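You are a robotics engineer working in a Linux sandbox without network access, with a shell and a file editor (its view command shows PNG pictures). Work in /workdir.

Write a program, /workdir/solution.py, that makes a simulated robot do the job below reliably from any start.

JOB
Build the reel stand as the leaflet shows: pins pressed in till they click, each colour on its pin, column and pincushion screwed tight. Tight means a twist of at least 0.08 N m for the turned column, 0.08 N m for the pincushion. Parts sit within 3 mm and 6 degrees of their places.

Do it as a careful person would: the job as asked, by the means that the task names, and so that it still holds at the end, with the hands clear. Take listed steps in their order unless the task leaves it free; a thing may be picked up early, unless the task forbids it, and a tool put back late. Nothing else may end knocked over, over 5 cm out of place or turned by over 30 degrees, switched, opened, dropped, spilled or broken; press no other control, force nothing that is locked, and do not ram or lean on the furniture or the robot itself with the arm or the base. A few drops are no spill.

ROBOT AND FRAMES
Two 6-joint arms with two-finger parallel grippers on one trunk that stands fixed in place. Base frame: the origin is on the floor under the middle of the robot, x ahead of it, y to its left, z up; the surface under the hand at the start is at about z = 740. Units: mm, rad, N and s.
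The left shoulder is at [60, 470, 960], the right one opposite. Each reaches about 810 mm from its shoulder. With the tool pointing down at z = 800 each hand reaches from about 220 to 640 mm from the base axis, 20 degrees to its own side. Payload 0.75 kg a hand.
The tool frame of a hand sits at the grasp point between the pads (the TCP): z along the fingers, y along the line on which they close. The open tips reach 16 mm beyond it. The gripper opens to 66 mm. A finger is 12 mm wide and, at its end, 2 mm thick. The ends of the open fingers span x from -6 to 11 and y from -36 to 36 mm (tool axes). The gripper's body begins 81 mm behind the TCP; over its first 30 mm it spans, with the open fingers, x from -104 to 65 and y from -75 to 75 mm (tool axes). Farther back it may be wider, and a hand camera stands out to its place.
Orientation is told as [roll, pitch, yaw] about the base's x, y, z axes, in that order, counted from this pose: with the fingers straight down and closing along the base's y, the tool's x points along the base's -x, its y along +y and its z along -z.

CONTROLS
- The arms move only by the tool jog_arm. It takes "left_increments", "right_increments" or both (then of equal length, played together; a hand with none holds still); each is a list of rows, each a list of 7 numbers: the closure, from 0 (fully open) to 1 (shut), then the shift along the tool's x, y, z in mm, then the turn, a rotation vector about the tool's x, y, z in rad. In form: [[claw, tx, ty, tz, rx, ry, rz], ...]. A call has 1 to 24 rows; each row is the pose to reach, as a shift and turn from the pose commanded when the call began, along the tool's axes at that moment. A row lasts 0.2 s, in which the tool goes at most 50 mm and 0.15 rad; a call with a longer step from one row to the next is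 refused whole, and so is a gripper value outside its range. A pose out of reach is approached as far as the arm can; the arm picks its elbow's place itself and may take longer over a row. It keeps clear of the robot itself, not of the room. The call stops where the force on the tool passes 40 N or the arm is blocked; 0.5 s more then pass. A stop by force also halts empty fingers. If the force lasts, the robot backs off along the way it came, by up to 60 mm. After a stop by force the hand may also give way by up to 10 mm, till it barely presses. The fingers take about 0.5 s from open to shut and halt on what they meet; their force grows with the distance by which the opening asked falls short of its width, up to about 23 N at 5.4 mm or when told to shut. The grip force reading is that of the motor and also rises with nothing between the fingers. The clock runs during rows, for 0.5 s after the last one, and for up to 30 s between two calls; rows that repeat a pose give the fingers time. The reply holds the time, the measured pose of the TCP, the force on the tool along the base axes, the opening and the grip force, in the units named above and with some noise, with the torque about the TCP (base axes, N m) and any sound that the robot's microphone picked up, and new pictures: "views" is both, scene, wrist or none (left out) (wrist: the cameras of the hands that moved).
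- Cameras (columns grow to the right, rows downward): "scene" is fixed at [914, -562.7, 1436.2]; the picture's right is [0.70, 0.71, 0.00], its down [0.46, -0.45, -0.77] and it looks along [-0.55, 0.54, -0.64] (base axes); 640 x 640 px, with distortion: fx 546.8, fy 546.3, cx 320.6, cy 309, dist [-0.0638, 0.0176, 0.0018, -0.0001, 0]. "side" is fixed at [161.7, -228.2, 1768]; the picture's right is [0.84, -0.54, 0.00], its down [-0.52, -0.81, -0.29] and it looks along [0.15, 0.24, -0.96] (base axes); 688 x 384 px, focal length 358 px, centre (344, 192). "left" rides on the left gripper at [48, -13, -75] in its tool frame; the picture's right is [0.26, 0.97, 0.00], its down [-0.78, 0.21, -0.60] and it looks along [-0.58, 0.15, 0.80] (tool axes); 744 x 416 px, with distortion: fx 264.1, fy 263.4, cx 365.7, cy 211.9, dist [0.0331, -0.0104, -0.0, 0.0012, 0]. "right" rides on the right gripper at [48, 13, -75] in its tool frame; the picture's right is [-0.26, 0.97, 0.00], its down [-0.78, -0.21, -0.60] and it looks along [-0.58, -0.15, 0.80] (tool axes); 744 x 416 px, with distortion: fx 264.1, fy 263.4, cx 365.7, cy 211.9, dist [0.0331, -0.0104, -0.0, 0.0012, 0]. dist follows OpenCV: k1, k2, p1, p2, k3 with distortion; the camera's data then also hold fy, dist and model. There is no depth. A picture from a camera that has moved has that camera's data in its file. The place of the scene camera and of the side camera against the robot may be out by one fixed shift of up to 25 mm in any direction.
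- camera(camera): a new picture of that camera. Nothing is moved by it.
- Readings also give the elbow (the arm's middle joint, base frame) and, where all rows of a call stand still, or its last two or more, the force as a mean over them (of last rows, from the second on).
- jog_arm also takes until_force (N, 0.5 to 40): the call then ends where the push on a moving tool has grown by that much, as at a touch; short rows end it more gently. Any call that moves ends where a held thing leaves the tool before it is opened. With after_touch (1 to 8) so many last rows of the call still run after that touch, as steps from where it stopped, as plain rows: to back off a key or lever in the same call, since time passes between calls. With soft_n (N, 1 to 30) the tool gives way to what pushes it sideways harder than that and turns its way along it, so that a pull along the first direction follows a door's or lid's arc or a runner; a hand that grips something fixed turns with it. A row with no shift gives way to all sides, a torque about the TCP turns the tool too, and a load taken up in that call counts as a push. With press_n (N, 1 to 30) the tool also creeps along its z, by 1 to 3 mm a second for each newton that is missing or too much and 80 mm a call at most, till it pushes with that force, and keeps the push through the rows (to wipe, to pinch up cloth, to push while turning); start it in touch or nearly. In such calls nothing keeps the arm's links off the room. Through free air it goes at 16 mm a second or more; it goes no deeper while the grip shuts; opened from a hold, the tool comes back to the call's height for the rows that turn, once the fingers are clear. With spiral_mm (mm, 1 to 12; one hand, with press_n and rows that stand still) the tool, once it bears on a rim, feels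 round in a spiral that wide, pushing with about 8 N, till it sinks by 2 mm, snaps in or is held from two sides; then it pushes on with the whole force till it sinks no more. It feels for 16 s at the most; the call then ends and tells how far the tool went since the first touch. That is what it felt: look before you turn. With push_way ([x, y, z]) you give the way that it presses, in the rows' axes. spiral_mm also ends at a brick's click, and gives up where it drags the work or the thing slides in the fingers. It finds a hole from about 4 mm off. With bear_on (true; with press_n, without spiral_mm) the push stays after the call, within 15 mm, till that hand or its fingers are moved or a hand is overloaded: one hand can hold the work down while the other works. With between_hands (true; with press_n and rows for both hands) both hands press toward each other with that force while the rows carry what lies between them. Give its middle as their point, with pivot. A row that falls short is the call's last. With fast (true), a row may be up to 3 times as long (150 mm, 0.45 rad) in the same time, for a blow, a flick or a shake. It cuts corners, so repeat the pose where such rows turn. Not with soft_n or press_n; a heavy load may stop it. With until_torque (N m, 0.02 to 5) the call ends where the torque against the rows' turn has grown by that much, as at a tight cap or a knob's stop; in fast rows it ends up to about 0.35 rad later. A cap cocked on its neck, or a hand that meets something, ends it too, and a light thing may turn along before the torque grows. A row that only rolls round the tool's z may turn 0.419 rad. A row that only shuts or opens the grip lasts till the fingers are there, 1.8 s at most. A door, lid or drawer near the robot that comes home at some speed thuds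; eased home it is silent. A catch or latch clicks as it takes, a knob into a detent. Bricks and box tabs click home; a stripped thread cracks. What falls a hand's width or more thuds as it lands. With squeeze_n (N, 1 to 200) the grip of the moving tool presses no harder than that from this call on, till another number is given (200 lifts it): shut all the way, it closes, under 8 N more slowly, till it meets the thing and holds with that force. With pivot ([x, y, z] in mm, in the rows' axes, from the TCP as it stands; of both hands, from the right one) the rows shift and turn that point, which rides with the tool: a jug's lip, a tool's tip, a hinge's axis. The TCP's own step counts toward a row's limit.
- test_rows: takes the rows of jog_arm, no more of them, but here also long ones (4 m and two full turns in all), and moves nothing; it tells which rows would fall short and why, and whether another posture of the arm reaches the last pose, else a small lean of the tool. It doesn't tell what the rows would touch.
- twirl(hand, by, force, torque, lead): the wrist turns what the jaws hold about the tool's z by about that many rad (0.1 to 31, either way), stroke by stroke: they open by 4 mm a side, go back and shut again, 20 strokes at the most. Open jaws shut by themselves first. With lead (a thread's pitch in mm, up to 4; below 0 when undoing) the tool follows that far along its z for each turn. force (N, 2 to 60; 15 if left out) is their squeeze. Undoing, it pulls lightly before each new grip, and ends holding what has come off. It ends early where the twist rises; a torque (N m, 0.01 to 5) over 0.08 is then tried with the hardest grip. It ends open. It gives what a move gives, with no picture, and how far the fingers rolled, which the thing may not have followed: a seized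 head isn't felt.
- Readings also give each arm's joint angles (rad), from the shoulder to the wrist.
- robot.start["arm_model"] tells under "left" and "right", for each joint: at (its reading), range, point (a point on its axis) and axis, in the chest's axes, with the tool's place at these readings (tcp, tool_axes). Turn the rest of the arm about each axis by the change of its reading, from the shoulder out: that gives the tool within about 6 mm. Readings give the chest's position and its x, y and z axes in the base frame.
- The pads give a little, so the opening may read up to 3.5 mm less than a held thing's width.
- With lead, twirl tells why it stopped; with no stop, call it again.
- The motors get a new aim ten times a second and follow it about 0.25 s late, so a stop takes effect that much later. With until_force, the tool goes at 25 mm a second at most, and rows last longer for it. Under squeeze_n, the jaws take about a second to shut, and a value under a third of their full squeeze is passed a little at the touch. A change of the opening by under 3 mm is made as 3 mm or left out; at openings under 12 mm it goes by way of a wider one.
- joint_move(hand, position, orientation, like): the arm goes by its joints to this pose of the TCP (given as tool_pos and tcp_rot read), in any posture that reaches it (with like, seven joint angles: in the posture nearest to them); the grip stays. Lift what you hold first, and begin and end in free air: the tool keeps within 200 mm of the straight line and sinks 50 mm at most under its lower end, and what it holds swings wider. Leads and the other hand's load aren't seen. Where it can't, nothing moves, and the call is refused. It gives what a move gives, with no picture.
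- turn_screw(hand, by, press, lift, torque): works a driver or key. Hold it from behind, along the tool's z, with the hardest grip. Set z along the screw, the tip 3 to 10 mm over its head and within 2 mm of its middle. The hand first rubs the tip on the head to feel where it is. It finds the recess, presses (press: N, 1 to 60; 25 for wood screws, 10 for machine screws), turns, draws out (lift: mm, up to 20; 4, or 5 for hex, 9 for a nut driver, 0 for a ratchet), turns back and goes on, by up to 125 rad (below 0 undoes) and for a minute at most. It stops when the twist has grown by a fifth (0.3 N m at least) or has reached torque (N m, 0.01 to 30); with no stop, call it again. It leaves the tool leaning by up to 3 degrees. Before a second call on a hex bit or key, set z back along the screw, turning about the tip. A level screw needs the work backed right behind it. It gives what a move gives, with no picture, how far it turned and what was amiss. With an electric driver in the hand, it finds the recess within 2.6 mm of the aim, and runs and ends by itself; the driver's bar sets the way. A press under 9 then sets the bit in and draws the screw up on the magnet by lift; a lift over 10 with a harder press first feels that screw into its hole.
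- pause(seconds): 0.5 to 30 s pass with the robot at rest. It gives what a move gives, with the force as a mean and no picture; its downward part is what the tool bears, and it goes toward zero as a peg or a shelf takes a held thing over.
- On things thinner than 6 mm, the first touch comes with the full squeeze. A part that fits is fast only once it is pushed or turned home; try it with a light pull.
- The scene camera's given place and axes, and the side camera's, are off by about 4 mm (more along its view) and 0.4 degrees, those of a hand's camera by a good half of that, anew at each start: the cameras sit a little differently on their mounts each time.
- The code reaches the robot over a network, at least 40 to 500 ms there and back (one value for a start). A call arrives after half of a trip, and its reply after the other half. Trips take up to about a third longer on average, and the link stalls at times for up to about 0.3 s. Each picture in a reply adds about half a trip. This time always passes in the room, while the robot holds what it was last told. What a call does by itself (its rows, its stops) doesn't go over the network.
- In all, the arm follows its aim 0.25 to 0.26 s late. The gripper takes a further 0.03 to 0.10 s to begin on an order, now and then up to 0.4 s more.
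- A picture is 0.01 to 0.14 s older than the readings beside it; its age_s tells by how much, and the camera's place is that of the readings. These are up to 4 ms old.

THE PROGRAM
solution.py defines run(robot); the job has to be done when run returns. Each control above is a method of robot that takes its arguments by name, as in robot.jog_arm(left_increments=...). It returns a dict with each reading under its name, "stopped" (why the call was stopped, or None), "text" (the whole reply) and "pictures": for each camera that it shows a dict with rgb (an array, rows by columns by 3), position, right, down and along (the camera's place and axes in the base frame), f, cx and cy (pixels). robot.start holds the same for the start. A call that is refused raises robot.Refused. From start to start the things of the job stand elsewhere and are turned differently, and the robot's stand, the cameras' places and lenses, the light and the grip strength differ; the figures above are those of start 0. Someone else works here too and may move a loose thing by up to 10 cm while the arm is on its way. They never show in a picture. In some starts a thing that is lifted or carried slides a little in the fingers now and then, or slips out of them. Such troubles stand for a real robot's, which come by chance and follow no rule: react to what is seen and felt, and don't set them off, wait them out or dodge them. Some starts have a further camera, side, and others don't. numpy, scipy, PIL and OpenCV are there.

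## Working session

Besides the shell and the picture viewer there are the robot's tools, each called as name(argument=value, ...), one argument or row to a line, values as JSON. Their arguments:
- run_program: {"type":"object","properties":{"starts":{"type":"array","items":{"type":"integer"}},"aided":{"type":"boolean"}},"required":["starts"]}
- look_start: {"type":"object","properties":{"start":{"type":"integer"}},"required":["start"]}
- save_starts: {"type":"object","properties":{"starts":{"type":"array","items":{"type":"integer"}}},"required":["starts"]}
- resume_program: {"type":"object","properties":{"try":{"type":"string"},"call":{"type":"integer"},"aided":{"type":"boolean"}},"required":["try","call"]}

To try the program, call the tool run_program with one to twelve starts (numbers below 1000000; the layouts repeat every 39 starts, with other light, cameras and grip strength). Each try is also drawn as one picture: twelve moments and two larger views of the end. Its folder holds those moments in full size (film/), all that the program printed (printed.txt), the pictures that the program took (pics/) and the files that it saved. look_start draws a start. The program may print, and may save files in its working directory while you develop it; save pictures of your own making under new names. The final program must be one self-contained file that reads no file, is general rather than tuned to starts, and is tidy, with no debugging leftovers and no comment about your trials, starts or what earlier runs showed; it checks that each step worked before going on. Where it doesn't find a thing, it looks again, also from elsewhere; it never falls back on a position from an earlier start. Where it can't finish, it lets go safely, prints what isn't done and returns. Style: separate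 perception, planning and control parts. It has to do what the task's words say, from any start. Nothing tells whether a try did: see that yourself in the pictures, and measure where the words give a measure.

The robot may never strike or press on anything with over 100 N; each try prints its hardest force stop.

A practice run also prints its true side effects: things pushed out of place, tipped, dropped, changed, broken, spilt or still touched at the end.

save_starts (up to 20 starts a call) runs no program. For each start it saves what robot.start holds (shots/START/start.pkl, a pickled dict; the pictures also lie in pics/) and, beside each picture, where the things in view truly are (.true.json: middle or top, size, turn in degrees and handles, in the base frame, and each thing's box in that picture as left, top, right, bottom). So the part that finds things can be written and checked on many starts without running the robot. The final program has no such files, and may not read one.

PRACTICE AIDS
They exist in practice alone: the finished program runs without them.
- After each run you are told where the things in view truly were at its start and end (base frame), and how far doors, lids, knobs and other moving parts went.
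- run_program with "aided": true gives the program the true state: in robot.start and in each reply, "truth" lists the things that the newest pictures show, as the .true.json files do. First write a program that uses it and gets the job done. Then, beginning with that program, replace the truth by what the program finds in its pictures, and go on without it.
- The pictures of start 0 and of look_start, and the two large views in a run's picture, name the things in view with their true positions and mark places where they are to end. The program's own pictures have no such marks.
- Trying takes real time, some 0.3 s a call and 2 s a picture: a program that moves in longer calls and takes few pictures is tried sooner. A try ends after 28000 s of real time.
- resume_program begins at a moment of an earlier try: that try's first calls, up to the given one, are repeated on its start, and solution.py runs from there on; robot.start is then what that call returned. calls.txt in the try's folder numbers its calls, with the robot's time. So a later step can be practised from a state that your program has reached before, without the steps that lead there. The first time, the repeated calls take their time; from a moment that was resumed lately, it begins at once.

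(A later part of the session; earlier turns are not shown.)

```bash
cd /workdir; cat src/a_basics.py src/b_models.py
```

```text
"""Builds the reel stand with two arms.

The parts of the program: models (shapes of the parts, the hand and the arm), perception (fits the
models to pictures), planning (grips, routes and paths), control (moves the arms) and the job.

Lengths are in mm. Poses are 4x4 matrices in the board frame: its origin lies on the mat under the
middle of the stand's base, x points away from the robot, y to the robot's left and z up.
"""
import itertools
from collections import namedtuple

import cv2
import numpy as np
from scipy.sparse.csgraph import shortest_path
from scipy.spatial import ConvexHull
from scipy.spatial.transform import Rotation

cv2.setNumThreads(1)
UP = np.array([0., 0., 1.])
EYE = np.eye(3)


class Trouble(Exception):
    """A step did not work out."""


def rot(vector):
    return cv2.Rodrigues(np.asarray(vector, float))[0]


def rotvec(R):
    return Rotation.from_matrix(R).as_rotvec()


def norm(v):
    return np.linalg.norm(v, axis=-1)


def unit(v):
    return v / np.maximum(norm(v), 1e-12)[..., None]


def skew(v):
    return np.cross(EYE, v)


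def pose(R=EYE, p=(0, 0, 0)):
    T = np.eye(4)
    T[:3, :3], T[:3, 3] = R, p
    return T


def shift(x=0., y=0., z=0.):
    return pose(p=(x, y, z))


def spin(angle):
    return pose(rot(UP * angle))


def inv(T):
    return pose(T[:3, :3].T, -T[:3, :3].T @ T[:3, 3])


def carry(T, points):
    return np.asarray(points, float) @ T[:3, :3].T + T[:3, 3]


def nudge(T, twist):
    """T shifted by twist[:3] and turned about its own origin by twist[3:]."""
    return pose(rot(twist[3:]) @ T[:3, :3], T[:3, 3] + twist[:3])


def twist_between(start, end):
    return np.r_[end[:3, 3] - start[:3, 3], rotvec(end[:3, :3] @ start[:3, :3].T)]


def swing(a, b):
    """The least rotation that takes the unit vector a to b."""
    axis = np.cross(a, b)
    return rot(unit(axis) * np.arctan2(norm(axis), a @ b))


def angle_between(a, b):
    return float(np.arctan2(norm(np.cross(a, b)), a @ b))


def wrap(angle):
    return (angle + np.pi) % (2 * np.pi) - np.pi


def spread(shifts, turns, axes=EYE, pivot=(0, 0, 0)):
    """Covariance of a twist, from its deviations along and about the axes through a pivot."""
    A = np.block([[axes, skew(np.asarray(pivot, float)) @ axes], [np.zeros((3, 3)), axes]])
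    A = A * np.r_[np.broadcast_to(shifts, 3), np.broadcast_to(turns, 3)]
    return A @ A.T


# ======================================================================================= MODELS

COLOURS = dict(
    mat=(100, 120, 150), table=(139, 121, 101), room=(130, 130, 135), oak=(119, 88, 70),
    walnut=(84, 63, 54), beech=(135, 116, 92), brass=(145, 120, 54), dark=(29, 16, 10),
    velvet=(90, 46, 65), red=(133, 47, 59), yellow=(162, 142, 66), green=(81, 130, 94),
    blue=(72, 110, 184), pink=(172, 95, 135), purple=(110, 85, 160), orange=(156, 99, 61),
    paper=(200, 207, 230), ceiling=(185, 188, 196), mirror=(-1, -1, -1))


class Lathe:
    """A turned solid. The profile lists (radius, height, colour up to the next point)."""

    def __init__(self, profile, at=(0, 0)):
        self.profile = np.array([point[:2] for point in profile], float)
        self.colours = np.array([COLOURS[point[2]] for point in profile[:-1]], float)
        self.at = np.array([*at, 0.])
        middle = (self.profile[:, 1].min() + self.profile[:, 1].max()) / 2
        self.centre = self.at + UP * middle
        self.radius = norm(self.profile - [0, middle]).max()
        self.steps = np.diff(self.profile, axis=0)
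        self.normals = unit(self.steps[:, ::-1] * [1, -1])

    def cast(self, eye, rays):
        """Distance, normal and colour where each ray first meets the solid."""
        eye = eye - self.at
        (r, z), (dr, dz) = self.profile[:-1].T, self.steps.T
        flat = np.abs(dz) < 1e-6
        slope = dr / np.where(flat, 1, dz)
        r_eye, rise = r + slope * (eye[2] - z), rays[:, 2:]
        a = (rays[:, :2] ** 2).sum(1)[:, None] - (slope * rise) ** 2
        b = (rays[:, :2] @ eye[:2])[:, None] - r_eye * slope * rise
        c = eye[:2] @ eye[:2] - r_eye ** 2
        with np.errstate(invalid='ignore', divide='ignore'):
            far = np.where(flat, (z - eye[2]) / rise, (-b - np.sign(dz) * np.sqrt(b * b - a * c)) / a)
            r_hit = np.hypot(eye[0] + far * rays[:, :1], eye[1] + far * rays[:, 1:2])
            share = np.where(flat, (r_hit - r) / dr, (eye[2] + far * rise - z) / dz)
            far = np.where((share >= 0) & (share <= 1) & (far > 0), far, np.inf)
        first, far = far.argmin(1), far.min(1)
        outward = unit(eye[:2] + np.minimum(far, 1e6)[:, None] * rays[:, :2])
        return far, np.c_[outward * self.normals[first, :1], self.normals[first, 1]], self.colours[first]

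    def edges(self, eye, pitch):
        """Points and tangents along the rims and the outline, about pitch radians apart."""
        pitch *= max(norm(eye - self.centre), 40)
        eye = eye - self.at
        points, tangents = [], []
        for r, z in self.profile[self.profile[:, 0] > 0]:
            n = int(np.clip(2 * np.pi * r / pitch, 10, 90))
            a = (np.arange(n) + .5) * 2 * np.pi / n
            points.append(np.c_[r * np.cos(a), r * np.sin(a), np.full(n, z)])
            tangents.append(np.c_[-np.sin(a), np.cos(a), np.zeros(n)])
        for (r, z), (dr, dz), (nr, nz) in zip(self.profile, self.steps, self.normals):
            n = int(np.hypot(dr, dz) / pitch + .5)
            grazing = (r - (eye[2] - z) * nz / max(nr, .1)) / (norm(eye[:2]) + 1e-9)
            if nr > .1 and n and abs(grazing) < 1:
                share = (np.arange(n) + .5) / n
                for a in np.arctan2(eye[1], eye[0]) + np.arccos(grazing) * np.array([1, -1]):
                    points.append(np.c_[np.outer(r + share * dr, [np.cos(a), np.sin(a)]), z + share * dz])
                    tangents.append(np.tile([dr * np.cos(a), dr * np.sin(a), dz], (n, 1)))
        return np.vstack(points) + self.at, unit(np.vstack(tangents))

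    def skin(self):
        """Points all over the surface."""
        rings = []
        for start, step in zip(self.profile, self.steps):
            for r, z in start + np.outer(np.arange(0, 1, 1 / np.ceil(norm(step) / 7)), step):
                a = np.linspace(0, 2 * np.pi, int(r) + 3, endpoint=False)
                rings.append(np.c_[r * np.cos(a), r * np.sin(a), np.full(len(a), z)])
        return np.vstack(rings) + self.at


class Hull:
    """A convex solid, given by its corners. A vague one shows no edges to rely on."""

    def __init__(self, corners, colour='dark', vague=False):
        self.corners, self.colour, self.vague = np.array(corners, float), COLOURS[colour], vague
        hull = ConvexHull(self.corners)
        self.planes = np.unique(hull.equations.round(6), axis=0)
        self.centre = (self.corners.min(0) + self.corners.max(0)) / 2
        self.radius = norm(self.corners - self.centre).max()
        self.tops = self.corners[hull.simplices[hull.equations[:, 2] > .3]]
        self.lines = [self.corners[np.delete(face, k)] for i, face in enumerate(hull.simplices)
                      for k, j in enumerate(hull.neighbors[i])
                      if j > i and hull.equations[i, :3] @ hull.equations[j, :3] < .999]

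    def cast(self, eye, rays):
        rate = rays @ self.planes[:, :3].T
        with np.errstate(invalid='ignore', divide='ignore'):
            crossing = -(self.planes[:, :3] @ eye + self.planes[:, 3]) / rate
        enter, leave = np.where(rate < 0, crossing, -np.inf), np.where(rate >= 0, crossing, np.inf).min(1)
        far = np.where((enter.max(1) > 0) & (enter.max(1) < leave), enter.max(1), np.inf)
        return far, self.planes[enter.argmax(1), :3], np.tile(np.array(self.colour, float), (len(rays), 1))

    def edges(self, eye, pitch):
        points, tangents = [np.zeros((0, 3))], [np.zeros((0, 3))]
        for a, b in [] if self.vague else self.lines:
            way = unit(b - a)
            foot = (eye - a) @ way
            off = max(norm(eye - a - foot * way), 40)
            first, last = np.arctan(-foot / off), np.arctan((norm(b - a) - foot) / off)
            n = int((last - first) / pitch + .5)
            along = foot + off * np.tan(first + (last - first) * (np.arange(n) + .5) / max(n, 1))
            points.append(a + along[:, None] * way)
            tangents.append(np.tile(way, (n, 1)))
        return np.vstack(points), np.vstack(tangents)

    def skin(self):
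        """Points all over the faces that look upward, as far as they stand above the mat."""
        points = [np.zeros((0, 3))]
        for a, b, c in self.tops:
            for p, q in np.linspace((a, b), (c, c), int(max(norm(c - a), norm(c - b)) / 9) + 2):
                points.append(np.linspace(p, q, int(norm(q - p) / 9) + 2))
        points = np.vstack(points)
        return points[points[:, 2] > 1]

    def distance(self, points):
        """No more than each point's distance from the solid; below zero inside."""
        return (points @ self.planes[:, :3].T + self.planes[:, 3]).max(-1)


def box(xs, ys, zs, colour='dark', vague=False):
    return Hull(list(itertools.product(xs, ys, zs)), colour, vague)


class Body:
    """A rigid thing: its solids, its pose T (None while not known) and that pose's covariance."""

    def __init__(self, name, solids, T=None):
        self.name, self.solids, self.T, self.cov = name, solids, T, None
        self.skin = np.vstack([solid.skin() for solid in solids])


class Part(Body):
    """A round part. Its origin is the middle of its underside and z is its axis.

    The pads take it at grip_height, where it is grip_width across. A two-way part may go either
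    end up; a keyed one has to end at one turn about its axis.
    """

    def __init__(self, name, solids, grip_height, grip_width, two_way=False, keyed=False):
        super().__init__(name, solids)
        self.radius, self.height = solids[0].profile.max(0)
        self.grip_height, self.grip_width, self.two_way, self.keyed = grip_height, grip_width, two_way, keyed

    @property
    def middle(self):
        return carry(self.T, UP * self.height / 2)

    def flipped(self, T):
        return T @ pose(np.diag([-1., 1., -1.]), UP * self.height)


TABLE_TOP = 740.                        # in the robot's base frame
MAT_X, MAT_Y, MAT_THICKNESS = (-205, 115), (-380, 380), 6.
BASE_TOP, BOSS_TOP, STUD_TOP, HOLDER_TOP = 15.4, 25.2, 28.4, 12.1
SHOULDER_OF_COLUMN, TIER_TOP, PEG_CIRCLE, HUB_TOP = 75.9, 4.7, 36.9, 37.6
BRASS_PEG_TOP, WOODEN_PEG_TOP = 25.2, 17.1
HOLDERS = [(50, 150 + 55 * k) for k in range(4)]
EASEL_HALF_WIDTH = 212

# The leaflet's plan, as signs of x and y from the middle of the stand.
LARGE_REELS = dict(red=(-1, 1), yellow=(-1, -1), green=(1, 1), blue=(1, -1))
SMALL_REELS = dict(pink=(-1, 1), purple=(-1, -1), orange=(1, -1))
THIMBLE_CORNER = (1, 1)


def socket_at(corner):
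    return np.array(corner) * 45.


def peg_at(corner):
    return np.array(corner) * PEG_CIRCLE / np.sqrt(2)


def floor_at(points, border=0.):
    """Height of the mat or the table under the points."""
    x, y = points[..., 0], points[..., 1]
    on_mat = (x > MAT_X[0] - border) & (x < MAT_X[1] + border) & (np.abs(y) < MAT_Y[1] + border)
    return np.where(on_mat, 0., -MAT_THICKNESS)


def make_board():
    solids = [box(MAT_X, MAT_Y, (-MAT_THICKNESS, 0), 'mat'),
              box((-250, 520), (-900, 900), (-40, -MAT_THICKNESS), 'table', vague=True)]
    for a, b in LARGE_REELS.values():
        solids += [box((a * 71.3, a * 77.9), (b * 57, b * 77.9), (0, 5.8), 'beech'),
                   box((a * 57, a * 71.3), (b * 71.3, b * 77.9), (0, 5.8), 'beech')]
    holder = [(9.9, 0, 'beech'), (9.9, HOLDER_TOP, 'beech'), (3.4, HOLDER_TOP, 'dark'), (3.4, .1, 'dark'), (0, .1)]
    return Body('board', solids + [Lathe(holder, at) for at in HOLDERS], pose())


def make_base():
    slab = [(a * r, b * r, z) for a, b in LARGE_REELS.values()
            for r, z in ((70, 0), (70, BASE_TOP - 1.2), (68.8, BASE_TOP))]
    stud = [(2.4, BASE_TOP, 'brass'), (2.4, STUD_TOP - .7, 'brass'), (1.7, STUD_TOP, 'brass'), (0, STUD_TOP)]
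    boss = [(12.4, BASE_TOP, 'walnut'), (12.4, BOSS_TOP - .4, 'walnut'), (12, BOSS_TOP, 'walnut'),
            (3.26, BOSS_TOP, 'dark'), (3.26, 16, 'dark'), (0, 16)]
    plate = box((-64, -52), (-22.3, 22.3), (BASE_TOP - 1, BASE_TOP + .05), 'brass')
    bosses = [Lathe(boss, socket_at(corner)) for corner in LARGE_REELS.values()]
    return Body('base', [Hull(slab, 'oak'), plate, Lathe(stud)] + bosses, pose())


def make_easel():
    section = (0, -MAT_THICKNESS), (152, 258), (190, -MAT_THICKNESS)
    corners = [(x, y, z) for y in (-EASEL_HALF_WIDTH, EASEL_HALF_WIDTH) for x, z in section]
    return Body('easel', [Hull(corners, 'paper', vague=True)])


def make_pin(name):
    profile = [(0, 0, 'brass'), (1.5, 0, 'brass'), (3, 3.1, 'brass'), (3, 53.9, 'brass'), (1.5, 57, 'brass'), (0, 57)]
    return Part(name, [Lathe(profile)], 25, 6, two_way=True)


def make_reel(colour):
    r, h, thread, label_out, label_in, bore, grip = ((17, 42, 15.7, 14.95, 4.96, 3.5, 31) if colour in LARGE_REELS
                                                     else (11.5, 28, 10.2, 9.4, 4.4, 3, 19))
    profile = [(bore, 0, 'beech'), (label_in, 0, colour), (label_out, 0, 'beech'), (r, 0, 'beech'),
               (r, 3.3, 'beech'), (thread, 3.3, colour), (thread, h - 3.3, 'beech'), (r, h - 3.3, 'beech'),
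               (r, h, 'beech'), (label_out, h, colour), (label_in, h, 'beech'), (bore, h, 'dark'), (bore, 0)]
    return Part(colour + ' reel', [Lathe(profile)], grip, 2 * r, two_way=True)


def make_column():
    wood = [(0, 0), (13.7, 0), (13.7, 2.8), (8.8, 19.8), (12.2, 30.2), (12.2, 57.9), (9.1, 64.9), (12.8, 71.7),
            (12.8, SHOULDER_OF_COLUMN)]
    rod = [(2.85, SHOULDER_OF_COLUMN, 'brass'), (2.85, 122, 'brass'), (1.85, 123, 'brass'), (0, 123)]
    return Part('column', [Lathe([(*point, 'walnut') for point in wood] + rod)], 52, 24.5)


def make_tier():
    disc = [(0, 0, 'oak'), (51.9, 0, 'oak'), (51.9, TIER_TOP, 'oak'), (11.1, TIER_TOP, 'oak'),
            (11.1, HUB_TOP, 'oak'), (3.3, HUB_TOP, 'dark'), (3.3, 1, 'dark'), (0, 1)]
    brass = [(2.1, TIER_TOP, 'brass'), (2.1, BRASS_PEG_TOP - 1, 'brass'), (1.1, BRASS_PEG_TOP, 'brass'),
             (0, BRASS_PEG_TOP)]
    wooden = [(5.8, TIER_TOP, 'beech'), (5.8, WOODEN_PEG_TOP - .7, 'beech'), (5.1, WOODEN_PEG_TOP, 'beech'),
              (0, WOODEN_PEG_TOP)]
    pegs = [Lathe(brass, peg_at(corner)) for corner in SMALL_REELS.values()] + [Lathe(wooden, peg_at(THIMBLE_CORNER))]
    return Part('upper tier', [Lathe(disc)] + pegs, 26, 22.2, keyed=True)


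def make_thimble():
    profile = [(0, 3, 'dark'), (7.3, 3, 'dark'), (7.3, 0, 'mirror'), (9, 0, 'mirror'), (9, 1.6, 'mirror'),
               (8.2, 2.6, 'mirror'), (6.3, 20, 'mirror'), (0, 22)]
    return Part('thimble', [Lathe(profile)], 14, 15)


def make_cushion():
    profile = [(0, 0, 'walnut'), (10.5, 0, 'walnut'), (10.5, 12, 'walnut'), (23.7, 12, 'walnut'),
               (23.7, 22.4, 'walnut'), (20.9, 22.4, 'velvet'), (22.2, 27, 'velvet'), (18.2, 34.7, 'velvet'),
               (11, 38.5, 'velvet'), (0, 40)]
    return Part('pincushion', [Lathe(profile)], 19.5, 47.4)


# The hand, in the tool frame. A finger's y counts from half the opening.
FULL_OPENING = 66.
PAD = np.array([4., 0., 10.])
DOWN = np.diag([-1., 1., -1.])
FINGER_TIP = [(-1.3, 0, 15.8), (10.5, 0, 16.2), (-1.3, 2.3, 15.5), (8.7, 2.4, 15.5),
              (-24.3, 6.4, -48.4), (-24.3, 27, -46), (21, 27, -46), (22, 6.4, -48)]
FINGER_KNUCKLE = [(16.3 + 11 * np.cos(a), y, -49.5 + 11 * np.sin(a))
                  for a in np.arange(12) * np.pi / 6 for y in (7, 27)]
FINGER_ROOT = list(itertools.product((-26, 18.3), (7, 28), (-81, -47.5)))
FINGER_LINES = np.array([[(9.48, 4.22, 11.29), (15.26, 16.59, -17.33)],
                         [(-2.66, .37, 11.95), (-23.19, 6.04, -45.2)],
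                         [(7.33, .1, 16.22), (.95, -.04, 15.95)]])
FINGER = Hull(FINGER_TIP), Hull(FINGER_ROOT + list(itertools.product((28,), (7, 28), (-58, -40))))
PALM = (box((-104, 65), (-75, 75), (-111, -81)), box((30, 65), (-35, 35), (-81, -68)),
        Hull(list(itertools.product((-110, 70), (-75, 75), (-111,))) +
             list(itertools.product((-40, 40), (-45, 45), (-235,)))))
PALM_OUTLINE = np.vstack([np.linspace(*line, 4) for hull in PALM for line in hull.lines])


def camera_mount(side):
    """The hand camera's nominal pose in the tool frame; side is 1 on the right and -1 on the left."""
    axes = [[-.2561 * side, -.7758, -.5767], [.9667, -.2055 * side, -.1528 * side], [0, -.5966, .8026]]
    return pose(Rotation.from_matrix(axes).as_matrix(), (47.72, 12.63 * side, -75.15))


# The arm, from its shoulder: waist, shoulder, elbow, forearm roll, wrist pitch and wrist roll.
UPPER_ARM, FOREARM, HAND_LENGTH = np.array([59.55, 0, 300]), 300., 199.7
ELBOW_STRAIGHT = np.arctan2(UPPER_ARM[0], UPPER_ARM[2])
FLANGE_TO_TOOL = np.array([[0, 0, 1.], [0, 1, 0], [-1, 0, 0]])


def forward(q):
    """The tool's pose from the shoulder, and the joints' axes and points on them."""
    waist = rot((0, 0, q[0]))
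    elbow = waist @ rot((0, q[1], 0)) @ UPPER_ARM
    forearm = waist @ rot((0, q[1] + q[2] - np.pi / 2, 0))
    wrist = elbow + FOREARM * forearm[:, 0]
    hand = forearm @ rot((q[3], 0, 0)) @ rot((0, q[4], 0))
    axes = np.array([UP, waist[:, 1], waist[:, 1], forearm[:, 0], hand[:, 1], hand[:, 0]])
    points = np.array([np.zeros(3), np.zeros(3), elbow, wrist, wrist, wrist])
    return pose(hand @ rot((q[5], 0, 0)) @ FLANGE_TO_TOOL, wrist + HAND_LENGTH * hand[:, 0]), axes, points


def inverse(T):
    """The joints that put the tool at T (one pose or a stack); not numbers where it is out of reach."""
    wrist = T[..., :3, 3] - HAND_LENGTH * T[..., :3, 2]
    upper = norm(UPPER_ARM)
    with np.errstate(invalid='ignore'):
        bend = np.arccos((norm(wrist) ** 2 - upper ** 2 - FOREARM ** 2) / (2 * upper * FOREARM))
    waist = np.arctan2(wrist[..., 1], wrist[..., 0])
    lean = (np.arctan2(norm(wrist[..., :2]), wrist[..., 2]) -
            np.arctan2(FOREARM * np.sin(bend), upper + FOREARM * np.cos(bend)))
    c, s, cw, sw = np.sin(lean + bend), -np.cos(lean + bend), np.cos(waist), np.sin(waist)
    forearm = np.stack([np.stack([cw * c, sw * c, -s], -1), np.stack([-sw, cw, 0 * cw], -1),
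                        np.stack([cw * s, sw * s, c], -1)], -2)
    M = forearm @ T[..., :3, :3] @ FLANGE_TO_TOOL.T
    return np.stack([waist, lean - ELBOW_STRAIGHT, bend + ELBOW_STRAIGHT, np.arctan2(M[..., 1, 0], -M[..., 2, 0]),
                     np.arccos(np.clip(M[..., 0, 0], -1, 1)), np.arctan2(M[..., 0, 1], M[..., 0, 2])], -1)
```

```bash
cd /workdir; cat src/c_perception.py
```

```text
# =================================================================================== PERCEPTION

OPPONENTS = np.array([[.25, .35, .2], [1., -1., 0], [.5, .5, -1.]], np.float32).T
PROFILE_STEP, PROFILE_HALF = .5, 10     # profiles across an edge: pixels a sample, samples a side
COLOUR_CAP = .33                        # colours farther apart than this are simply different


def hue(rgb):
    """Colour features that change little with the light."""
    logs = np.log(np.maximum(rgb, 0) + 10)
    return np.stack([logs[..., 0] - logs[..., 1], logs[..., 2] - logs[..., 1], .22 * logs[..., 1]], -1)


def colour_gap(a, b):
    return np.minimum(norm(a - b), COLOUR_CAP)


class Picture:
    """An undistorted picture with its camera's pose T; blind marks pixels that show nothing of use."""

    def __init__(self, shot):
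        self.f, self.centre = shot['f'], np.array([shot['cx'], shot['cy']])
        self.size = np.array(shot['rgb'].shape[1::-1])
        ideal = np.array([[self.f, 0, shot['cx']], [0, self.f, shot['cy']], [0, 0, 1]])
        lens = ideal.copy()
        lens[1, 1] = shot.get('fy', self.f)
        u, v = cv2.initUndistortRectifyMap(lens, np.array(shot.get('dist', np.zeros(5)), float), None, ideal,
                                           tuple(self.size), cv2.CV_32FC1)
        self.rgb = cv2.remap(shot['rgb'].astype(np.float32), u, v, cv2.INTER_CUBIC, borderMode=cv2.BORDER_REPLICATE)
        self.blind = (u < 2) | (v < 2) | (u > self.size[0] - 3) | (v > self.size[1] - 3)
        axes = Rotation.from_matrix(np.c_[shot['right'], shot['down'], shot['along']]).as_matrix()
        self.T = pose(axes, shot['position'])

    @property
    def eye(self):
        return self.T[:3, 3]

    def pixels(self, local):
        return local[..., :2] / np.maximum(local[..., 2:], 2) * self.f + self.centre

    def project(self, points):
        return self.pixels(carry(inv(self.T), points))

    def rays(self, uv):
        return unit(np.concatenate([(uv - self.centre) / self.f, np.ones(uv.shape[:-1] + (1,))], -1)) @ self.T[:3, :3].T

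    def shows(self, uv, border=3):
        inside = ((uv > border) & (uv < self.size - 1 - border)).all(-1)
        at = np.where(inside[..., None], uv, 0).round().astype(int)
        return inside & ~self.blind[at[..., 1], at[..., 0]]

    def sample(self, uv, image=None):
        uv = uv.astype(np.float32)
        return cv2.remap(self.rgb if image is None else image, uv[..., 0], uv[..., 1], cv2.INTER_LINEAR,
                         borderMode=cv2.BORDER_REPLICATE)

    def grid(self, step, low=(0, 0), high=None):
        high = self.size if high is None else high
        return np.dstack(np.meshgrid(np.arange(low[0], high[0], step), np.arange(low[1], high[1], step)))

    def render(self, bodies, uv):
        """Depth, index of the body and colour that the models give at these pixels."""
        shape, rays = uv.shape[:-1], self.rays(uv.reshape(-1, 2))
        depth, who = np.full(len(rays), np.inf), np.full(len(rays), -1)
        colour = np.tile(np.array(COLOURS['room'], float), (len(rays), 1))
        for i, body in enumerate(bodies):
            R = body.T[:3, :3]
            eye = (self.eye - body.T[:3, 3]) @ R
            for solid in body.solids:
                to_centre = R @ (solid.centre - eye)
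                beyond = to_centre @ to_centre - solid.radius ** 2
                k = np.flatnonzero(rays @ to_centre > (np.sqrt(beyond) if beyond > 0 else -np.inf))
                if len(k):
                    far, normal, paint = solid.cast(eye, rays[k] @ R)
                    nearer = far < depth[k]
                    k, normal, paint = k[nearer], normal[nearer] @ R.T, paint[nearer]
                    bounce = rays[k, 2:] - 2 * (rays[k] * normal).sum(1)[:, None] * normal[:, 2:]
                    mirrored = np.where(bounce > 0, COLOURS['ceiling'], .85 * colour[k])
                    colour[k] = np.where(paint < 0, mirrored, paint * (.62 + .38 * np.maximum(normal[:, 2:], -.3)))
                    depth[k], who[k] = far[nearer], i
        return depth.reshape(shape), who.reshape(shape), colour.reshape(shape + (3,))

    def open_to(self, points, bodies):
        """Which of the points the picture shows with none of the bodies well in front of them."""
        uv = self.project(points)
        return self.shows(uv) & (self.render(bodies, uv)[0] > norm(points - self.eye) - 25)

    def balance(self, bodies):
        """Scales the colours so that the mat and the table come out as in the models."""
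        uv = self.grid(9)
        depth, who, colour = self.render(bodies, uv)
        place = self.eye + self.rays(uv) * np.minimum(depth, 1e4)[..., None]
        floor = (who == 0) & self.shows(uv) & (place[..., 0] < 140) & (np.abs(place[..., 1]) < 440)
        mat = floor & (place[..., 2] > -1)
        use = mat if mat.sum() > 60 else floor
        if use.sum() > 20:
            self.rgb *= np.median(colour[use] / np.maximum(self.sample(uv)[use], 1), axis=0).astype(np.float32)

    def hide_fingers(self, mount, opening):
        mask = np.zeros(self.blind.shape, np.uint8)
        for corners, side in itertools.product((FINGER_TIP, FINGER_KNUCKLE, FINGER_ROOT), (1, -1)):
            uv = self.pixels(carry(inv(mount), np.add(corners, (0, opening / 2, 0)) * (1, side, 1)))
            cv2.fillConvexPoly(mask, cv2.convexHull(uv.round().astype(np.int32)), 1)
        self.blind |= cv2.dilate(mask, cv2.getStructuringElement(cv2.MORPH_ELLIPSE, (9, 9))) > 0

    def smooth(self, sigma):
        return cv2.GaussianBlur(self.rgb, (0, 0), sigma) @ OPPONENTS


class Edges:
    """Points on the edges that the wanted bodies should show, each with the colour profile across it."""

    def __init__(self, picture, bodies, wanted=None, pitch=5):
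        found = [(np.zeros((0, 3)), np.zeros((0, 3)), np.zeros(0, int))]
        for i, body in enumerate(bodies):
            local = inv(picture.T) @ body.T
            for solid in body.solids if wanted is None or body in wanted else []:
                centre = carry(local, solid.centre)
                if (np.abs(centre[:2]) - 1.8 * solid.radius < .55 * centre[2] * picture.size / picture.f).all():
                    points, tangents = solid.edges(inv(local)[:3, 3], pitch / picture.f)
                    found.append((carry(local, points), tangents @ local[:3, :3].T, np.full(len(points), i)))
        points, tangents, who = (np.concatenate(column) for column in zip(*found))
        uv = picture.pixels(points)
        across = unit(tangents[:, :2] * points[:, 2:] - points[:, :2] * tangents[:, 2:])[:, ::-1] * [1, -1]
        k = np.flatnonzero((points[:, 2] > 15) & picture.shows(uv, 6))
        depth, _, colour = picture.render(bodies, uv[k, None] + across[k, None] * np.array([[-.2], [.2]]))
        far = norm(points[k])
        k = k[(np.abs(depth.min(1) - far) < .012 * far + 1) & (norm((colour[:, 0] - colour[:, 1]) @ OPPONENTS) > 10)]
        self.points, self.who, self.uv, self.across = points[k], who[k], uv[k], across[k]
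        at = (np.arange(2 * PROFILE_HALF) - PROFILE_HALF + .5) * PROFILE_STEP
        between = (at[1:] + at[:-1]) / 2
        blur = np.exp(-.5 * ((between[:, None] - between) / 1.3) ** 2) * PROFILE_STEP / (1.3 * np.sqrt(2 * np.pi))
        colour = picture.render(bodies, self.uv[:, None] + self.across[:, None] * at[:, None])[2]
        self.profile = blur @ np.diff(colour @ OPPONENTS, axis=1)
        self.window = np.exp(-.5 * (between / 2.2) ** 2)

    def search(self, picture, image, reach):
        """Finds the places across each edge, within reach pixels, that look like its profile."""
        n = int(reach / PROFILE_STEP)
        at = (np.arange(2 * (PROFILE_HALF + n)) - PROFILE_HALF - n + .5) * PROFILE_STEP
        line, along = self.uv[:, None] + self.across[:, None] * at[:, None], self.across[:, None, ::-1] * [-1, 1]
        seen = np.diff(sum(picture.sample(line + k * along, image) for k in (-1.3, 0, 1.3)) / 3, axis=1)
        slide = np.lib.stride_tricks.sliding_window_view
        weighted = (self.profile * self.window[:, None]).astype(np.float32)
        cross = np.einsum('ndci,nic->nd', slide(seen, len(self.window), axis=1), weighted)
        expected = (weighted * self.profile).sum((1, 2))[:, None]
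        present = slide((seen ** 2).sum(2), len(self.window), axis=1) @ self.window
        score = cross / np.sqrt(expected * (present + .02 * expected + 3) + 1e-9)
        score *= np.minimum(1, (6 * expected / np.maximum(present, 1e-6)) ** .25)
        a, b, c = score[:, :-2], score[:, 1:-1], score[:, 2:]
        peak = (b > a) & (b >= c) & (b > .45)
        fine = np.where(peak, .5 * (a - c) / np.minimum(a - 2 * b + c, -1e-6), 0)
        self.peak_at, self.peak = (np.arange(1 - n, n) + fine) * PROFILE_STEP, np.where(peak, (b - .45) / .55, 0)
        self.trust = np.clip(np.sqrt(expected[:, 0]) / 7, .15, 1)

    def match(self, offsets, width):
        """For each edge the best place near its offset, and how good it is."""
        merit = self.peak * np.exp(-.5 * ((self.peak_at - offsets[:, None]) / width) ** 2)
        return self.peak_at[np.arange(len(merit)), merit.argmax(1)], merit.max(1)

    def jacobian(self, picture, origin):
        """How far each edge moves across itself for a twist about origin."""
        depth = self.points[:, 2:]
        rate = np.c_[self.across, -(self.across * self.points[:, :2]).sum(1) / depth[:, 0]] * picture.f / depth
        rate = rate @ picture.T[:3, :3].T
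        return np.c_[rate, np.cross(carry(picture.T, self.points) - origin, rate)]


Fit = namedtuple('Fit', 'quality camera_cov covs counts qualities')


def fit(picture, bodies, camera_cov=None, free=None, held=None, wanted=None, reaches=(8, 4, 2.5)):
    """Moves the camera and the free bodies (a dict of covariances) till the models' edges lie on the
    picture's. The held body rides with the camera."""
    free, image = free or {}, picture.smooth(.7)
    covs = [np.eye(6) * 1e-12 if camera_cov is None else camera_cov] + list(free.values())
    blocks = [slice(6 * i, 6 * i + 6) for i in range(len(covs))]
    prior, moved = np.zeros((6 * len(covs),) * 2), np.zeros(6 * len(covs))
    for block, cov in zip(blocks, covs):
        prior[block, block] = np.linalg.inv(cov)
    for reach in reaches:
        edges = Edges(picture, bodies, wanted)
        if not len(edges.uv):
            return Fit(0., covs[0], free, dict.fromkeys(bodies, 0), dict.fromkeys(bodies, 0.))
        edges.search(picture, image, reach)
        of = {body: edges.who == i for i, body in enumerate(bodies)}
        J = np.hstack([-edges.jacobian(picture, picture.eye) * (1 if held is None else ~of[held][:, None])] +
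                      [edges.jacobian(picture, body.T[:3, 3]) * of[body][:, None] for body in free])
        step = np.zeros(len(moved))
        for width in np.geomspace(reach, max(.9, reach / 5), 8):
            offsets, merit = edges.match(J @ step, width)
            weight = merit * edges.trust / max(1, width / 1.5) ** 2
            information = J.T @ (J * weight[:, None]) + prior
            step = np.linalg.solve(information, J.T @ (weight * offsets) - prior @ moved)
        moved += step
        for block, body in zip(blocks[1:], free):
            body.T = nudge(body.T, step[block])
        before, picture.T = picture.T, nudge(picture.T, step[:6])
        if held is not None:
            held.T = picture.T @ inv(before) @ held.T
    good, cov = (edges.match(J @ step, 1.2)[1] > .3) * edges.trust, np.linalg.inv(information)
    counts = {body: edges.trust[k].sum() for body, k in of.items()}
    return Fit(good.sum() / edges.trust.sum(), cov[:6, :6], {body: cov[b, b] for b, body in zip(blocks[1:], free)},
               counts, {body: good[k].sum() / max(counts[body], 1e-9) for body, k in of.items()})


def likely_camera_poses(picture, bodies, span, count=3):
    """Turns the camera about itself by up to span radians; gives the poses where the edges agree best."""
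    edges = Edges(picture, bodies, pitch=9)
    jump = edges.profile.sum(1)
    k = norm(jump) > 15
    if k.sum() < 10:
        return [picture.T]
    points, across, jump, image = edges.points[k], edges.across[k], unit(jump[k]), picture.smooth(2.8)
    angles, turns, scores = np.arange(-span, span + 1e-6, 4 / picture.f), [], []
    for roll in np.linspace(-.6 * span, .6 * span, 9):
        R = Rotation.from_rotvec([(a, b, roll) for a in angles for b in angles]).as_matrix()
        uv = picture.pixels(points @ R.transpose(0, 2, 1))
        seen = picture.sample(uv + 3 * across, image) - picture.sample(uv - 3 * across, image)
        agree = np.maximum((seen * jump).sum(2), 0) ** 2 / ((seen ** 2).sum(2) + 60)
        scores.append((agree * picture.shows(uv)).mean(1))
        turns.append(R)
    turns, scores, poses = np.concatenate(turns), np.concatenate(scores), []
    for _ in range(count):
        best = turns[scores.argmax()]
        poses.append(picture.T @ pose(best.T))
        scores[norm(turns[:, 2] - best[2]) < 12 / picture.f] = 0
    return poses


def orient(picture, bodies, camera_cov, span):
    """Finds a roughly known camera's pose from the bodies in its picture."""
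    results = []
    for T in likely_camera_poses(picture, bodies, span):
        picture.T = T
        results.append((fit(picture, bodies, camera_cov, reaches=(14, 8, 4)).quality, picture.T))
    quality, picture.T = max(results, key=lambda result: result[0])
    return quality


def blueness(picture, points):
    """How blue the picture is at these points, and where it is bright enough to tell."""
    uv = picture.project(points)
    rgb = picture.sample(uv, cv2.GaussianBlur(picture.rgb, (0, 0), 1))
    usable = picture.shows(uv) & (rgb.max(-1) > .45 * np.percentile(picture.rgb.max(2), 80))
    return np.log((rgb[..., 2] + 10) / (rgb[..., 0] + 10)), usable


def plane(xs, ys, z):
    return np.stack(np.broadcast_arrays(xs[:, None], ys, z), -1).astype(float)


def best_placing(votes, points, pattern, size):
    """The pose on the plane of points at which pattern(x, y) agrees best with the votes."""
    cell, results = points[1, 0, 0] - points[0, 0, 0], []
    window = plane(*(np.arange(-(half // cell), half // cell + 1) * cell for half in size), 0)
    for yaw in np.arange(-.26, .261, .02):
        x, y, _ = np.moveaxis(carry(spin(-yaw), window), -1, 0)
        score = cv2.filter2D(np.float32(votes), -1, pattern(x, y), borderType=cv2.BORDER_CONSTANT)
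        results.append((score.max(), shift(*points.reshape(-1, 3)[score.argmax()]) @ spin(yaw)))
    return max(results, key=lambda result: result[0])[1]


def find_mat(picture):
    """The board frame in the robot's base frame, roughly, from the outline of the blue mat."""
    def mat(x, y):
        outside = np.maximum(np.maximum(MAT_X[0] - x, x - MAT_X[1]), np.abs(y) - MAT_Y[1])
        return np.where((outside < 0) & (np.maximum(np.abs(x), np.abs(y)) > 70), 1., -1. * (outside < 35))

    points = plane(np.arange(0, 1000, 5), np.arange(-900, 900, 5), TABLE_TOP + MAT_THICKNESS)
< truncated lines 271-279 >
... 14) * np.where(np.abs(y) < EASEL_HALF_WIDTH, 1., -1. * (x > 0))

    points, votes = plane(np.arange(MAT_X[1] + 6, 400, 3), np.arange(-500, 500, 3), -MAT_THICKNESS), 0
    for picture in pictures:
        blue, usable = blueness(picture, points)
        votes = votes + np.clip((blue + .1) / .12, -1, 1) * usable
    return shift(z=MAT_THICKNESS) @ best_placing(votes, points, foot, (75, EASEL_HALF_WIDTH + 30))


def find_board(picture, bodies):
    """The board frame in the robot's base frame and how well the bodies fit. Puts the fixed camera's
    picture into the board frame."""
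    given = picture.T
    picture.T = inv(find_mat(picture)) @ given
    orient(picture, bodies, spread(15, .02), .03)
    picture.balance(bodies)
    quality = fit(picture, bodies, spread(5, .01)).quality
    T = given @ inv(picture.T)
    return shift(*T[:2, 3], TABLE_TOP + MAT_THICKNESS) @ spin(np.arctan2(T[1, 0], T[0, 0])), quality


def measure_mount(picture, mount, opening):
    """The hand camera's pose in the frame of the fingers, from the fingers' outlines."""
    grey, share = cv2.GaussianBlur(picture.rgb.mean(2), (0, 0), .7), np.linspace(0, 1, 16)[:, None]
    lines = np.array([(a + share * (b - a) + (0, opening / 2, 0)) * (1, side, 1)
                      for side in (1, -1) for a, b in FINGER_LINES])
    cores = np.repeat([(4, side * (opening / 2 + 2), -10) for side in (1, -1)], 3, axis=0)
    prior, twist = np.linalg.inv(spread(2.2, .002)), np.zeros(6)

    def project(twist, points):
        return picture.pixels(carry(inv(nudge(mount, twist)), points))

    for reach in (22, 14, 8, 5, 3, 2, 2):
        uv = project(twist, lines)
        outward = unit(uv[:, -1] - uv[:, 0])[:, ::-1] * [1, -1]
        outward *= np.sign(((uv.mean(1) - project(twist, cores)) * outward).sum(1))[:, None]
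        outward, uv, at = np.repeat(outward, len(share), 0), uv.reshape(-1, 2), np.arange(-reach - 2, reach + 2.1, .5)
        seen = picture.sample(uv[:, None] + outward[:, None] * at[:, None], grey)
        rise = seen[:, 4:-2] - seen[:, 2:-4]
        score = rise * (seen[:, :-6] < .55 * seen[:, 6:]) * (seen[:, :-6] < .45 * np.percentile(grey, 85))
        i, j = np.arange(len(uv)), np.clip(score.argmax(1), 1, rise.shape[1] - 2)
        a, b, c = rise[i, j - 1], rise[i, j], rise[i, j + 1]
        offset = at[3:-3][j] + .5 * np.clip(.5 * (a - c) / np.minimum(a - 2 * b + c, -1e-6), -1, 1)
        weight = (score[i, j] > 4) * picture.shows(uv, 5) / (1 + (3 * offset / reach) ** 2) ** 2
        weight *= np.repeat([1, 1, .3] * 2, len(share))
        J = np.array([((project(twist + 1e-4 * e, lines).reshape(-1, 2) - uv) * outward).sum(1) * 1e4
                      for e in np.eye(6)]).T
        twist = twist + np.linalg.solve(J.T @ (J * weight[:, None]) + prior, J.T @ (weight * offset) - prior @ twist)
    return nudge(mount, twist), weight.sum() / (4.6 * len(share))


class Calibration:
    """Where an arm's fingers truly are for its joint readings, learnt from its camera's pictures.

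    A Kalman filter holds the joints' offsets (6), the shoulder's shift (3), a lasting twist of the
    tool (6) and a twist that holds only near the latest posture (6).
    """
    LASTING = np.r_[[.02] * 3, [.06] * 3, 15, 15, 3, [1] * 3, [.002] * 3]
    LOCAL = np.r_[[.7] * 3, [.004] * 3]

    def __init__(self, shoulder, side):
        self.nominal_shoulder, self.mount, self.last = shoulder, camera_mount(side), None
        self.x, self.cov = np.zeros(21), np.diag(np.r_[self.LASTING, self.LOCAL] ** 2)

    @property
    def shoulder(self):
        return shift(*self.x[6:9]) @ self.nominal_shoulder

    @property
    def tool_twist(self):
        return nudge(pose(), self.x[9:15] + self.x[15:])

    def tool(self, q):
        return self.shoulder @ forward(q + self.x[:6])[0] @ self.tool_twist

    def joints(self, T):
        return inverse(inv(self.shoulder) @ T @ inv(self.tool_twist)) - self.x[:6]

    def jacobian(self, q, point):
        """The twist about point for each joint's turn."""
        _, axes, points = forward(q + self.x[:6])
        axes = axes @ self.shoulder[:3, :3].T
        return np.c_[np.cross(axes, point - carry(self.shoulder, points)), axes].T

    def _camera(self, q):
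        tool = self.tool(q)
        camera, R = tool @ self.mount, tool[:3, :3]
        by_tool = np.block([[R, skew(tool[:3, 3] - camera[:3, 3]) @ R], [np.zeros((3, 3)), R]])
        return camera, np.hstack([self.jacobian(q, camera[:3, 3]), np.eye(6, 3), by_tool, by_tool])

    def predict(self, q):
        """The camera's pose and its covariance."""
        kept = np.ones(21)
        kept[15:] = 0 if self.last is None else .9 * np.exp(-norm(q - self.last) / .6)
        self.x, self.last = self.x * kept, q
        self.cov = self.cov * np.outer(kept, kept) + np.diag(np.r_[self.LASTING ** 2 * 1e-5,
                                                                   self.LOCAL ** 2 * (1 - kept[15:] ** 2)])
        camera, H = self._camera(q)
        return camera, H @ self.cov @ H.T

    def correct(self, q, camera, camera_cov):
        """Takes in the camera's pose as fitted under the predicted covariance."""
        start = self.x
        for _ in range(3):
            expected, H = self._camera(q)
            S = H @ self.cov @ H.T
            gain = np.linalg.solve(S, H @ self.cov).T
            self.x = start + gain @ (twist_between(expected, camera) + H @ (self.x - start))
        self.cov = self.cov - .95 * gain @ (S - camera_cov) @ gain.T


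def likeness(picture, others, part, slack=0.):
    """How much better the picture is explained with the part than without: in pixels, and as a share
    of the most that could be expected. The part may first slide by up to slack mm to where that is
    most. None where it is mostly out of sight."""
    uv, scale = picture.project(carry(part.T, part.skin)), norm(part.middle - picture.eye) / picture.f
    if picture.shows(uv).mean() < .35:
        return None
    step = max(1., np.ptp(uv, axis=0).max() / 40)
    n, rim = int(slack / scale / step), 5
    uv = picture.grid(step, uv.min(0) - (n + rim) * step, uv.max(0) + (n + rim + 1) * step)
    (_, who, with_part), (_, behind, without) = picture.render(others + [part], uv), picture.render(others, uv)
    shown, seen, without = picture.shows(uv), hue(picture.sample(uv)), hue(without)
    covered, middle = np.uint8(who == len(others)), np.pad(np.ones(np.subtract(who.shape, 2 * n), bool), n)
    inside = np.nonzero(covered & middle)
    around = np.nonzero((cv2.dilate(covered, np.ones((9, 9))) > cv2.dilate(covered, np.ones((5, 5)))) & middle)
    if shown[inside].sum() < 12:
        return None
    offsets = np.unique(np.linspace(-n, n, 13).round().astype(int))
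    slides, with_part = np.array(list(itertools.product(offsets, offsets))), hue(with_part[inside])
    k = inside[0] + slides[:, 1:], inside[1] + slides[:, :1]
    unexplained = np.where(behind < 0, COLOUR_CAP / 2, colour_gap(seen, without))
    gains = ((unexplained[k] - colour_gap(seen[k], with_part)) * shown[k]).sum(1)
    best = gains.argmax()
    ray = picture.rays(picture.project(part.middle) + slides[best] * step)
    if n and ray[2] < -.3:
        part.T = shift(*(picture.eye + ray * (part.middle - picture.eye)[2] / ray[2] - part.middle)) @ part.T
    most = (np.maximum(colour_gap(without[k][best], with_part), .08) * shown[k][best]).sum()
    k = around[0] + slides[best, 1], around[1] + slides[best, 0]
    spilt = (colour_gap(seen[k], np.median(with_part, axis=0)) < unexplained[k] - .05) & shown[k]
    alone = np.clip(1.6 - 2.2 * spilt.sum() / max(shown[k].sum(), 1), 0, 1)
    return alone * gains[best] * step ** 2 / COLOUR_CAP, alone * gains[best] / max(most, 1.)


def colour_spots(part, pictures, others, count):
    """The places on the table that have most of the part's main colour and are not explained otherwise."""
    points = plane(np.arange(-270, 260, 2), np.arange(-600, 600, 2), min(.6 * part.height, 2 * part.radius) - 3)
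    lathe = part.solids[0]
    areas = norm(lathe.steps) * (lathe.profile[:-1, 0] + lathe.profile[1:, 0]) * (1.2 + lathe.normals[:, 1])
    paint = max(map(tuple, lathe.colours), key=lambda c: areas[(lathe.colours == c).all(1)].sum())
    paint, radius = (COLOURS['ceiling'], 6.5) if paint[0] < 0 else (np.multiply(paint, .9), max(part.radius, 5))
    reach = np.hypot(*np.mgrid[-45:46, -45:46]) * 2
    disc, ring = (np.float32(k / k.sum()) for k in (reach < .85 * radius, np.abs(reach - 1.3 * radius - 16) < 5))
    total, weights = 0, .1
    for picture in pictures:
        seen, (depth, behind, known) = hue(picture.rgb[::2, ::2]), picture.render(others, picture.grid(2))
        unexplained = np.where(behind < 0, COLOUR_CAP / 2, colour_gap(seen, hue(known)))
        gain = np.maximum(unexplained - colour_gap(seen, hue(np.array(paint))), 0) / COLOUR_CAP
        uv, far = picture.project(points), norm(points - picture.eye)
        shown = np.float32(picture.shows(uv) & (picture.sample(uv).max(2) > 45) &
                           (picture.sample(uv / 2, np.float32(np.minimum(depth, 1e4))) > far - 15))
        gain = picture.sample(uv / 2, np.float32(gain)) * shown
        weight = cv2.filter2D(shown, -1, disc) ** 2 * picture.f / far
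        total += weight * (cv2.filter2D(gain, -1, disc) - 2 * cv2.filter2D(gain, -1, ring))
        weights += weight
    score, spots = total / weights, []
    while len(spots) < count and score.max() > .04:
        spots.append(points.reshape(-1, 3)[score.argmax()] * (1, 1, 0))
        score[norm((points - spots[-1])[..., :2]) < radius + 15] = 0
    return spots


def resting_poses(part, spot):
    """The ways in which the part could rest with its middle over spot, as (pose, covariance)."""
    floor, half = float(floor_at(spot)), UP * part.height / 2
    edges = [(spot[0] - MAT_X[0], (-1, 0, 0)), (MAT_X[1] - spot[0], (1, 0, 0)),
             (spot[1] - MAT_Y[0], (0, -1, 0)), (MAT_Y[1] - spot[1], (0, 1, 0))]
    inside, outward = min(edges)
    near_edge = abs(inside) < part.radius + 10
    stands = [(EYE, level, spread((5, 5, .3), (.004, .004, .3))) for level in
              ((0., -MAT_THICKNESS) if near_edge else (floor,))]
    if near_edge:
        lean = np.arctan(1.3 * MAT_THICKNESS / (2 * part.radius))
        stands.append((rot(np.cross(UP, outward) * lean), part.radius * np.sin(lean) - MAT_THICKNESS,
                       spread((5, 5, 1.5), (.1, .1, .3), pivot=half)))
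    for R, level, cov in stands:
        for yaw in np.arange(12) * np.pi / 6 if part.keyed else (0,):
            yield pose(R, spot * (1, 1, 0) - R @ half * (1, 1, 0) + UP * level) @ spin(yaw), cov
    if part.height > 1.2 * part.radius:
        for yaw in np.arange(0, np.pi if part.two_way else 2 * np.pi, np.pi / 8):
            R = rot(UP * yaw) @ rot((0, np.pi / 2, 0))
            cov = spread((5, 5, 2 if near_edge else .5), (.01, .15 if near_edge else .05, .25), rot(UP * yaw), R @ half)
            yield pose(R, spot * (1, 1, 0) - R @ half + UP * (floor + part.radius)), cov


def misfit(part):
    """How far the part is from resting on the mat or the table, in mm."""
    skin = carry(part.T, part.skin)
    sunk, afloat = (floor_at(skin, -2) - skin[:, 2]).max(), (skin[:, 2] - floor_at(skin, 2)).min()
    overhanging = part.T[2, 2] > .998 and part.T[2, 3] > floor_at(part.middle, 2) + 3
    return max(sunk, afloat, 6. * overhanging)


def settle(part, picture, others, spot):
    """The resting pose near spot that explains the picture best, as (share, pose, covariance)."""
    near = [body for body in others if not isinstance(body, Part) or norm(body.middle - spot) < 160]
    ranked, results = [], []
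    for part.T, cov in resting_poses(part, spot):
        seen = likeness(picture, near, part, 14)
        if seen:
            ranked.append((seen[0] + 1e6 * (part.T[2, 2] > .7 and not part.keyed), part.T, cov))
    for _, part.T, cov in sorted(ranked, key=lambda entry: -entry[0])[:6]:
        result = fit(picture, near + [part], free={part: cov}, wanted=[part], reaches=(5, 3))
        seen = likeness(picture, near, part)
        if seen:
            quality = result.qualities[part]
            merit = seen[0] * (.3 + quality) * (1 if misfit(part) < 3 else .7)
            results.append((merit, (seen[1] + quality) / 2, part.T, cov))
    return max(results, key=lambda result: result[0])[1:] if results else (0., None, None)


def search(part, pictures, others, count=4):
    """Looks for a loose part anywhere in the pictures; gives (share, pose, covariance) of the best place."""
    best = (0., None, None)
    for spot in colour_spots(part, pictures, others, count):
        around = spot + np.array([(a, b, c) for a in (-1, 1) for b in (-1, 1) for c in (0, 1)]) * part.radius
        clearest = max(pictures, key=lambda p: p.open_to(around, others).mean() ** 3 * p.f / norm(spot - p.eye))
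        best = max(best, settle(part, clearest, others, spot), key=lambda result: result[0])
        if best[0] > .65:
            break
    return best


class Scene:
    """All that is known of the things on the table."""
    BASE_PLAY = spread((.7, .7, .05), (.0005, .0005, .006))

    def __init__(self):
        self.board, self.base, self.easel = make_board(), make_base(), make_easel()
        self.pins = [make_pin(f'pin {k + 1}') for k in range(len(HOLDERS))]
        self.reels = {colour: make_reel(colour) for colour in (*LARGE_REELS, *SMALL_REELS)}
        self.column, self.tier, self.thimble, self.cushion = make_column(), make_tier(), make_thimble(), make_cushion()
        self.parts = [*self.pins, self.tier, self.cushion, self.column, *self.reels.values(), self.thimble]

    def known(self, *but):
        bodies = [self.board, self.base, self.easel, *self.parts]
        return [body for body in bodies if body.T is not None and body not in but]

    def see(self, arm, free=None):
        """Takes in the hand's newest picture: corrects the arm's calibration, the base and the free
        parts (a dict of covariances). Gives the picture and the fit."""
        picture, calibration, free = Picture(arm.reply['pictures'][arm.name]), arm.calibration, free or {}
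        picture.hide_fingers(calibration.mount, arm.opening)
        picture.T, cov = calibration.predict(arm.q)
        if arm.load:
            picture.hide_fingers(calibration.mount, arm.opening + 3)
            arm.load.T = arm.tool @ arm.in_hand
        landmarks, doubt = [self.board, self.base], np.sqrt(np.trace(cov[3:, 3:]))
        if doubt > .035:
            orient(picture, landmarks, cov, min(2 * doubt, .2))
        picture.balance(self.known())
        result = fit(picture, self.known(), cov, {self.base: self.BASE_PLAY, **free}, arm.load, landmarks + list(free))
        if result.quality > .3:
            calibration.correct(arm.q, picture.T, result.camera_cov)
        for part in free:
            part.cov = result.covs[part]
        if arm.load:
            arm.in_hand = inv(arm.tool) @ arm.load.T
        return picture, result
```

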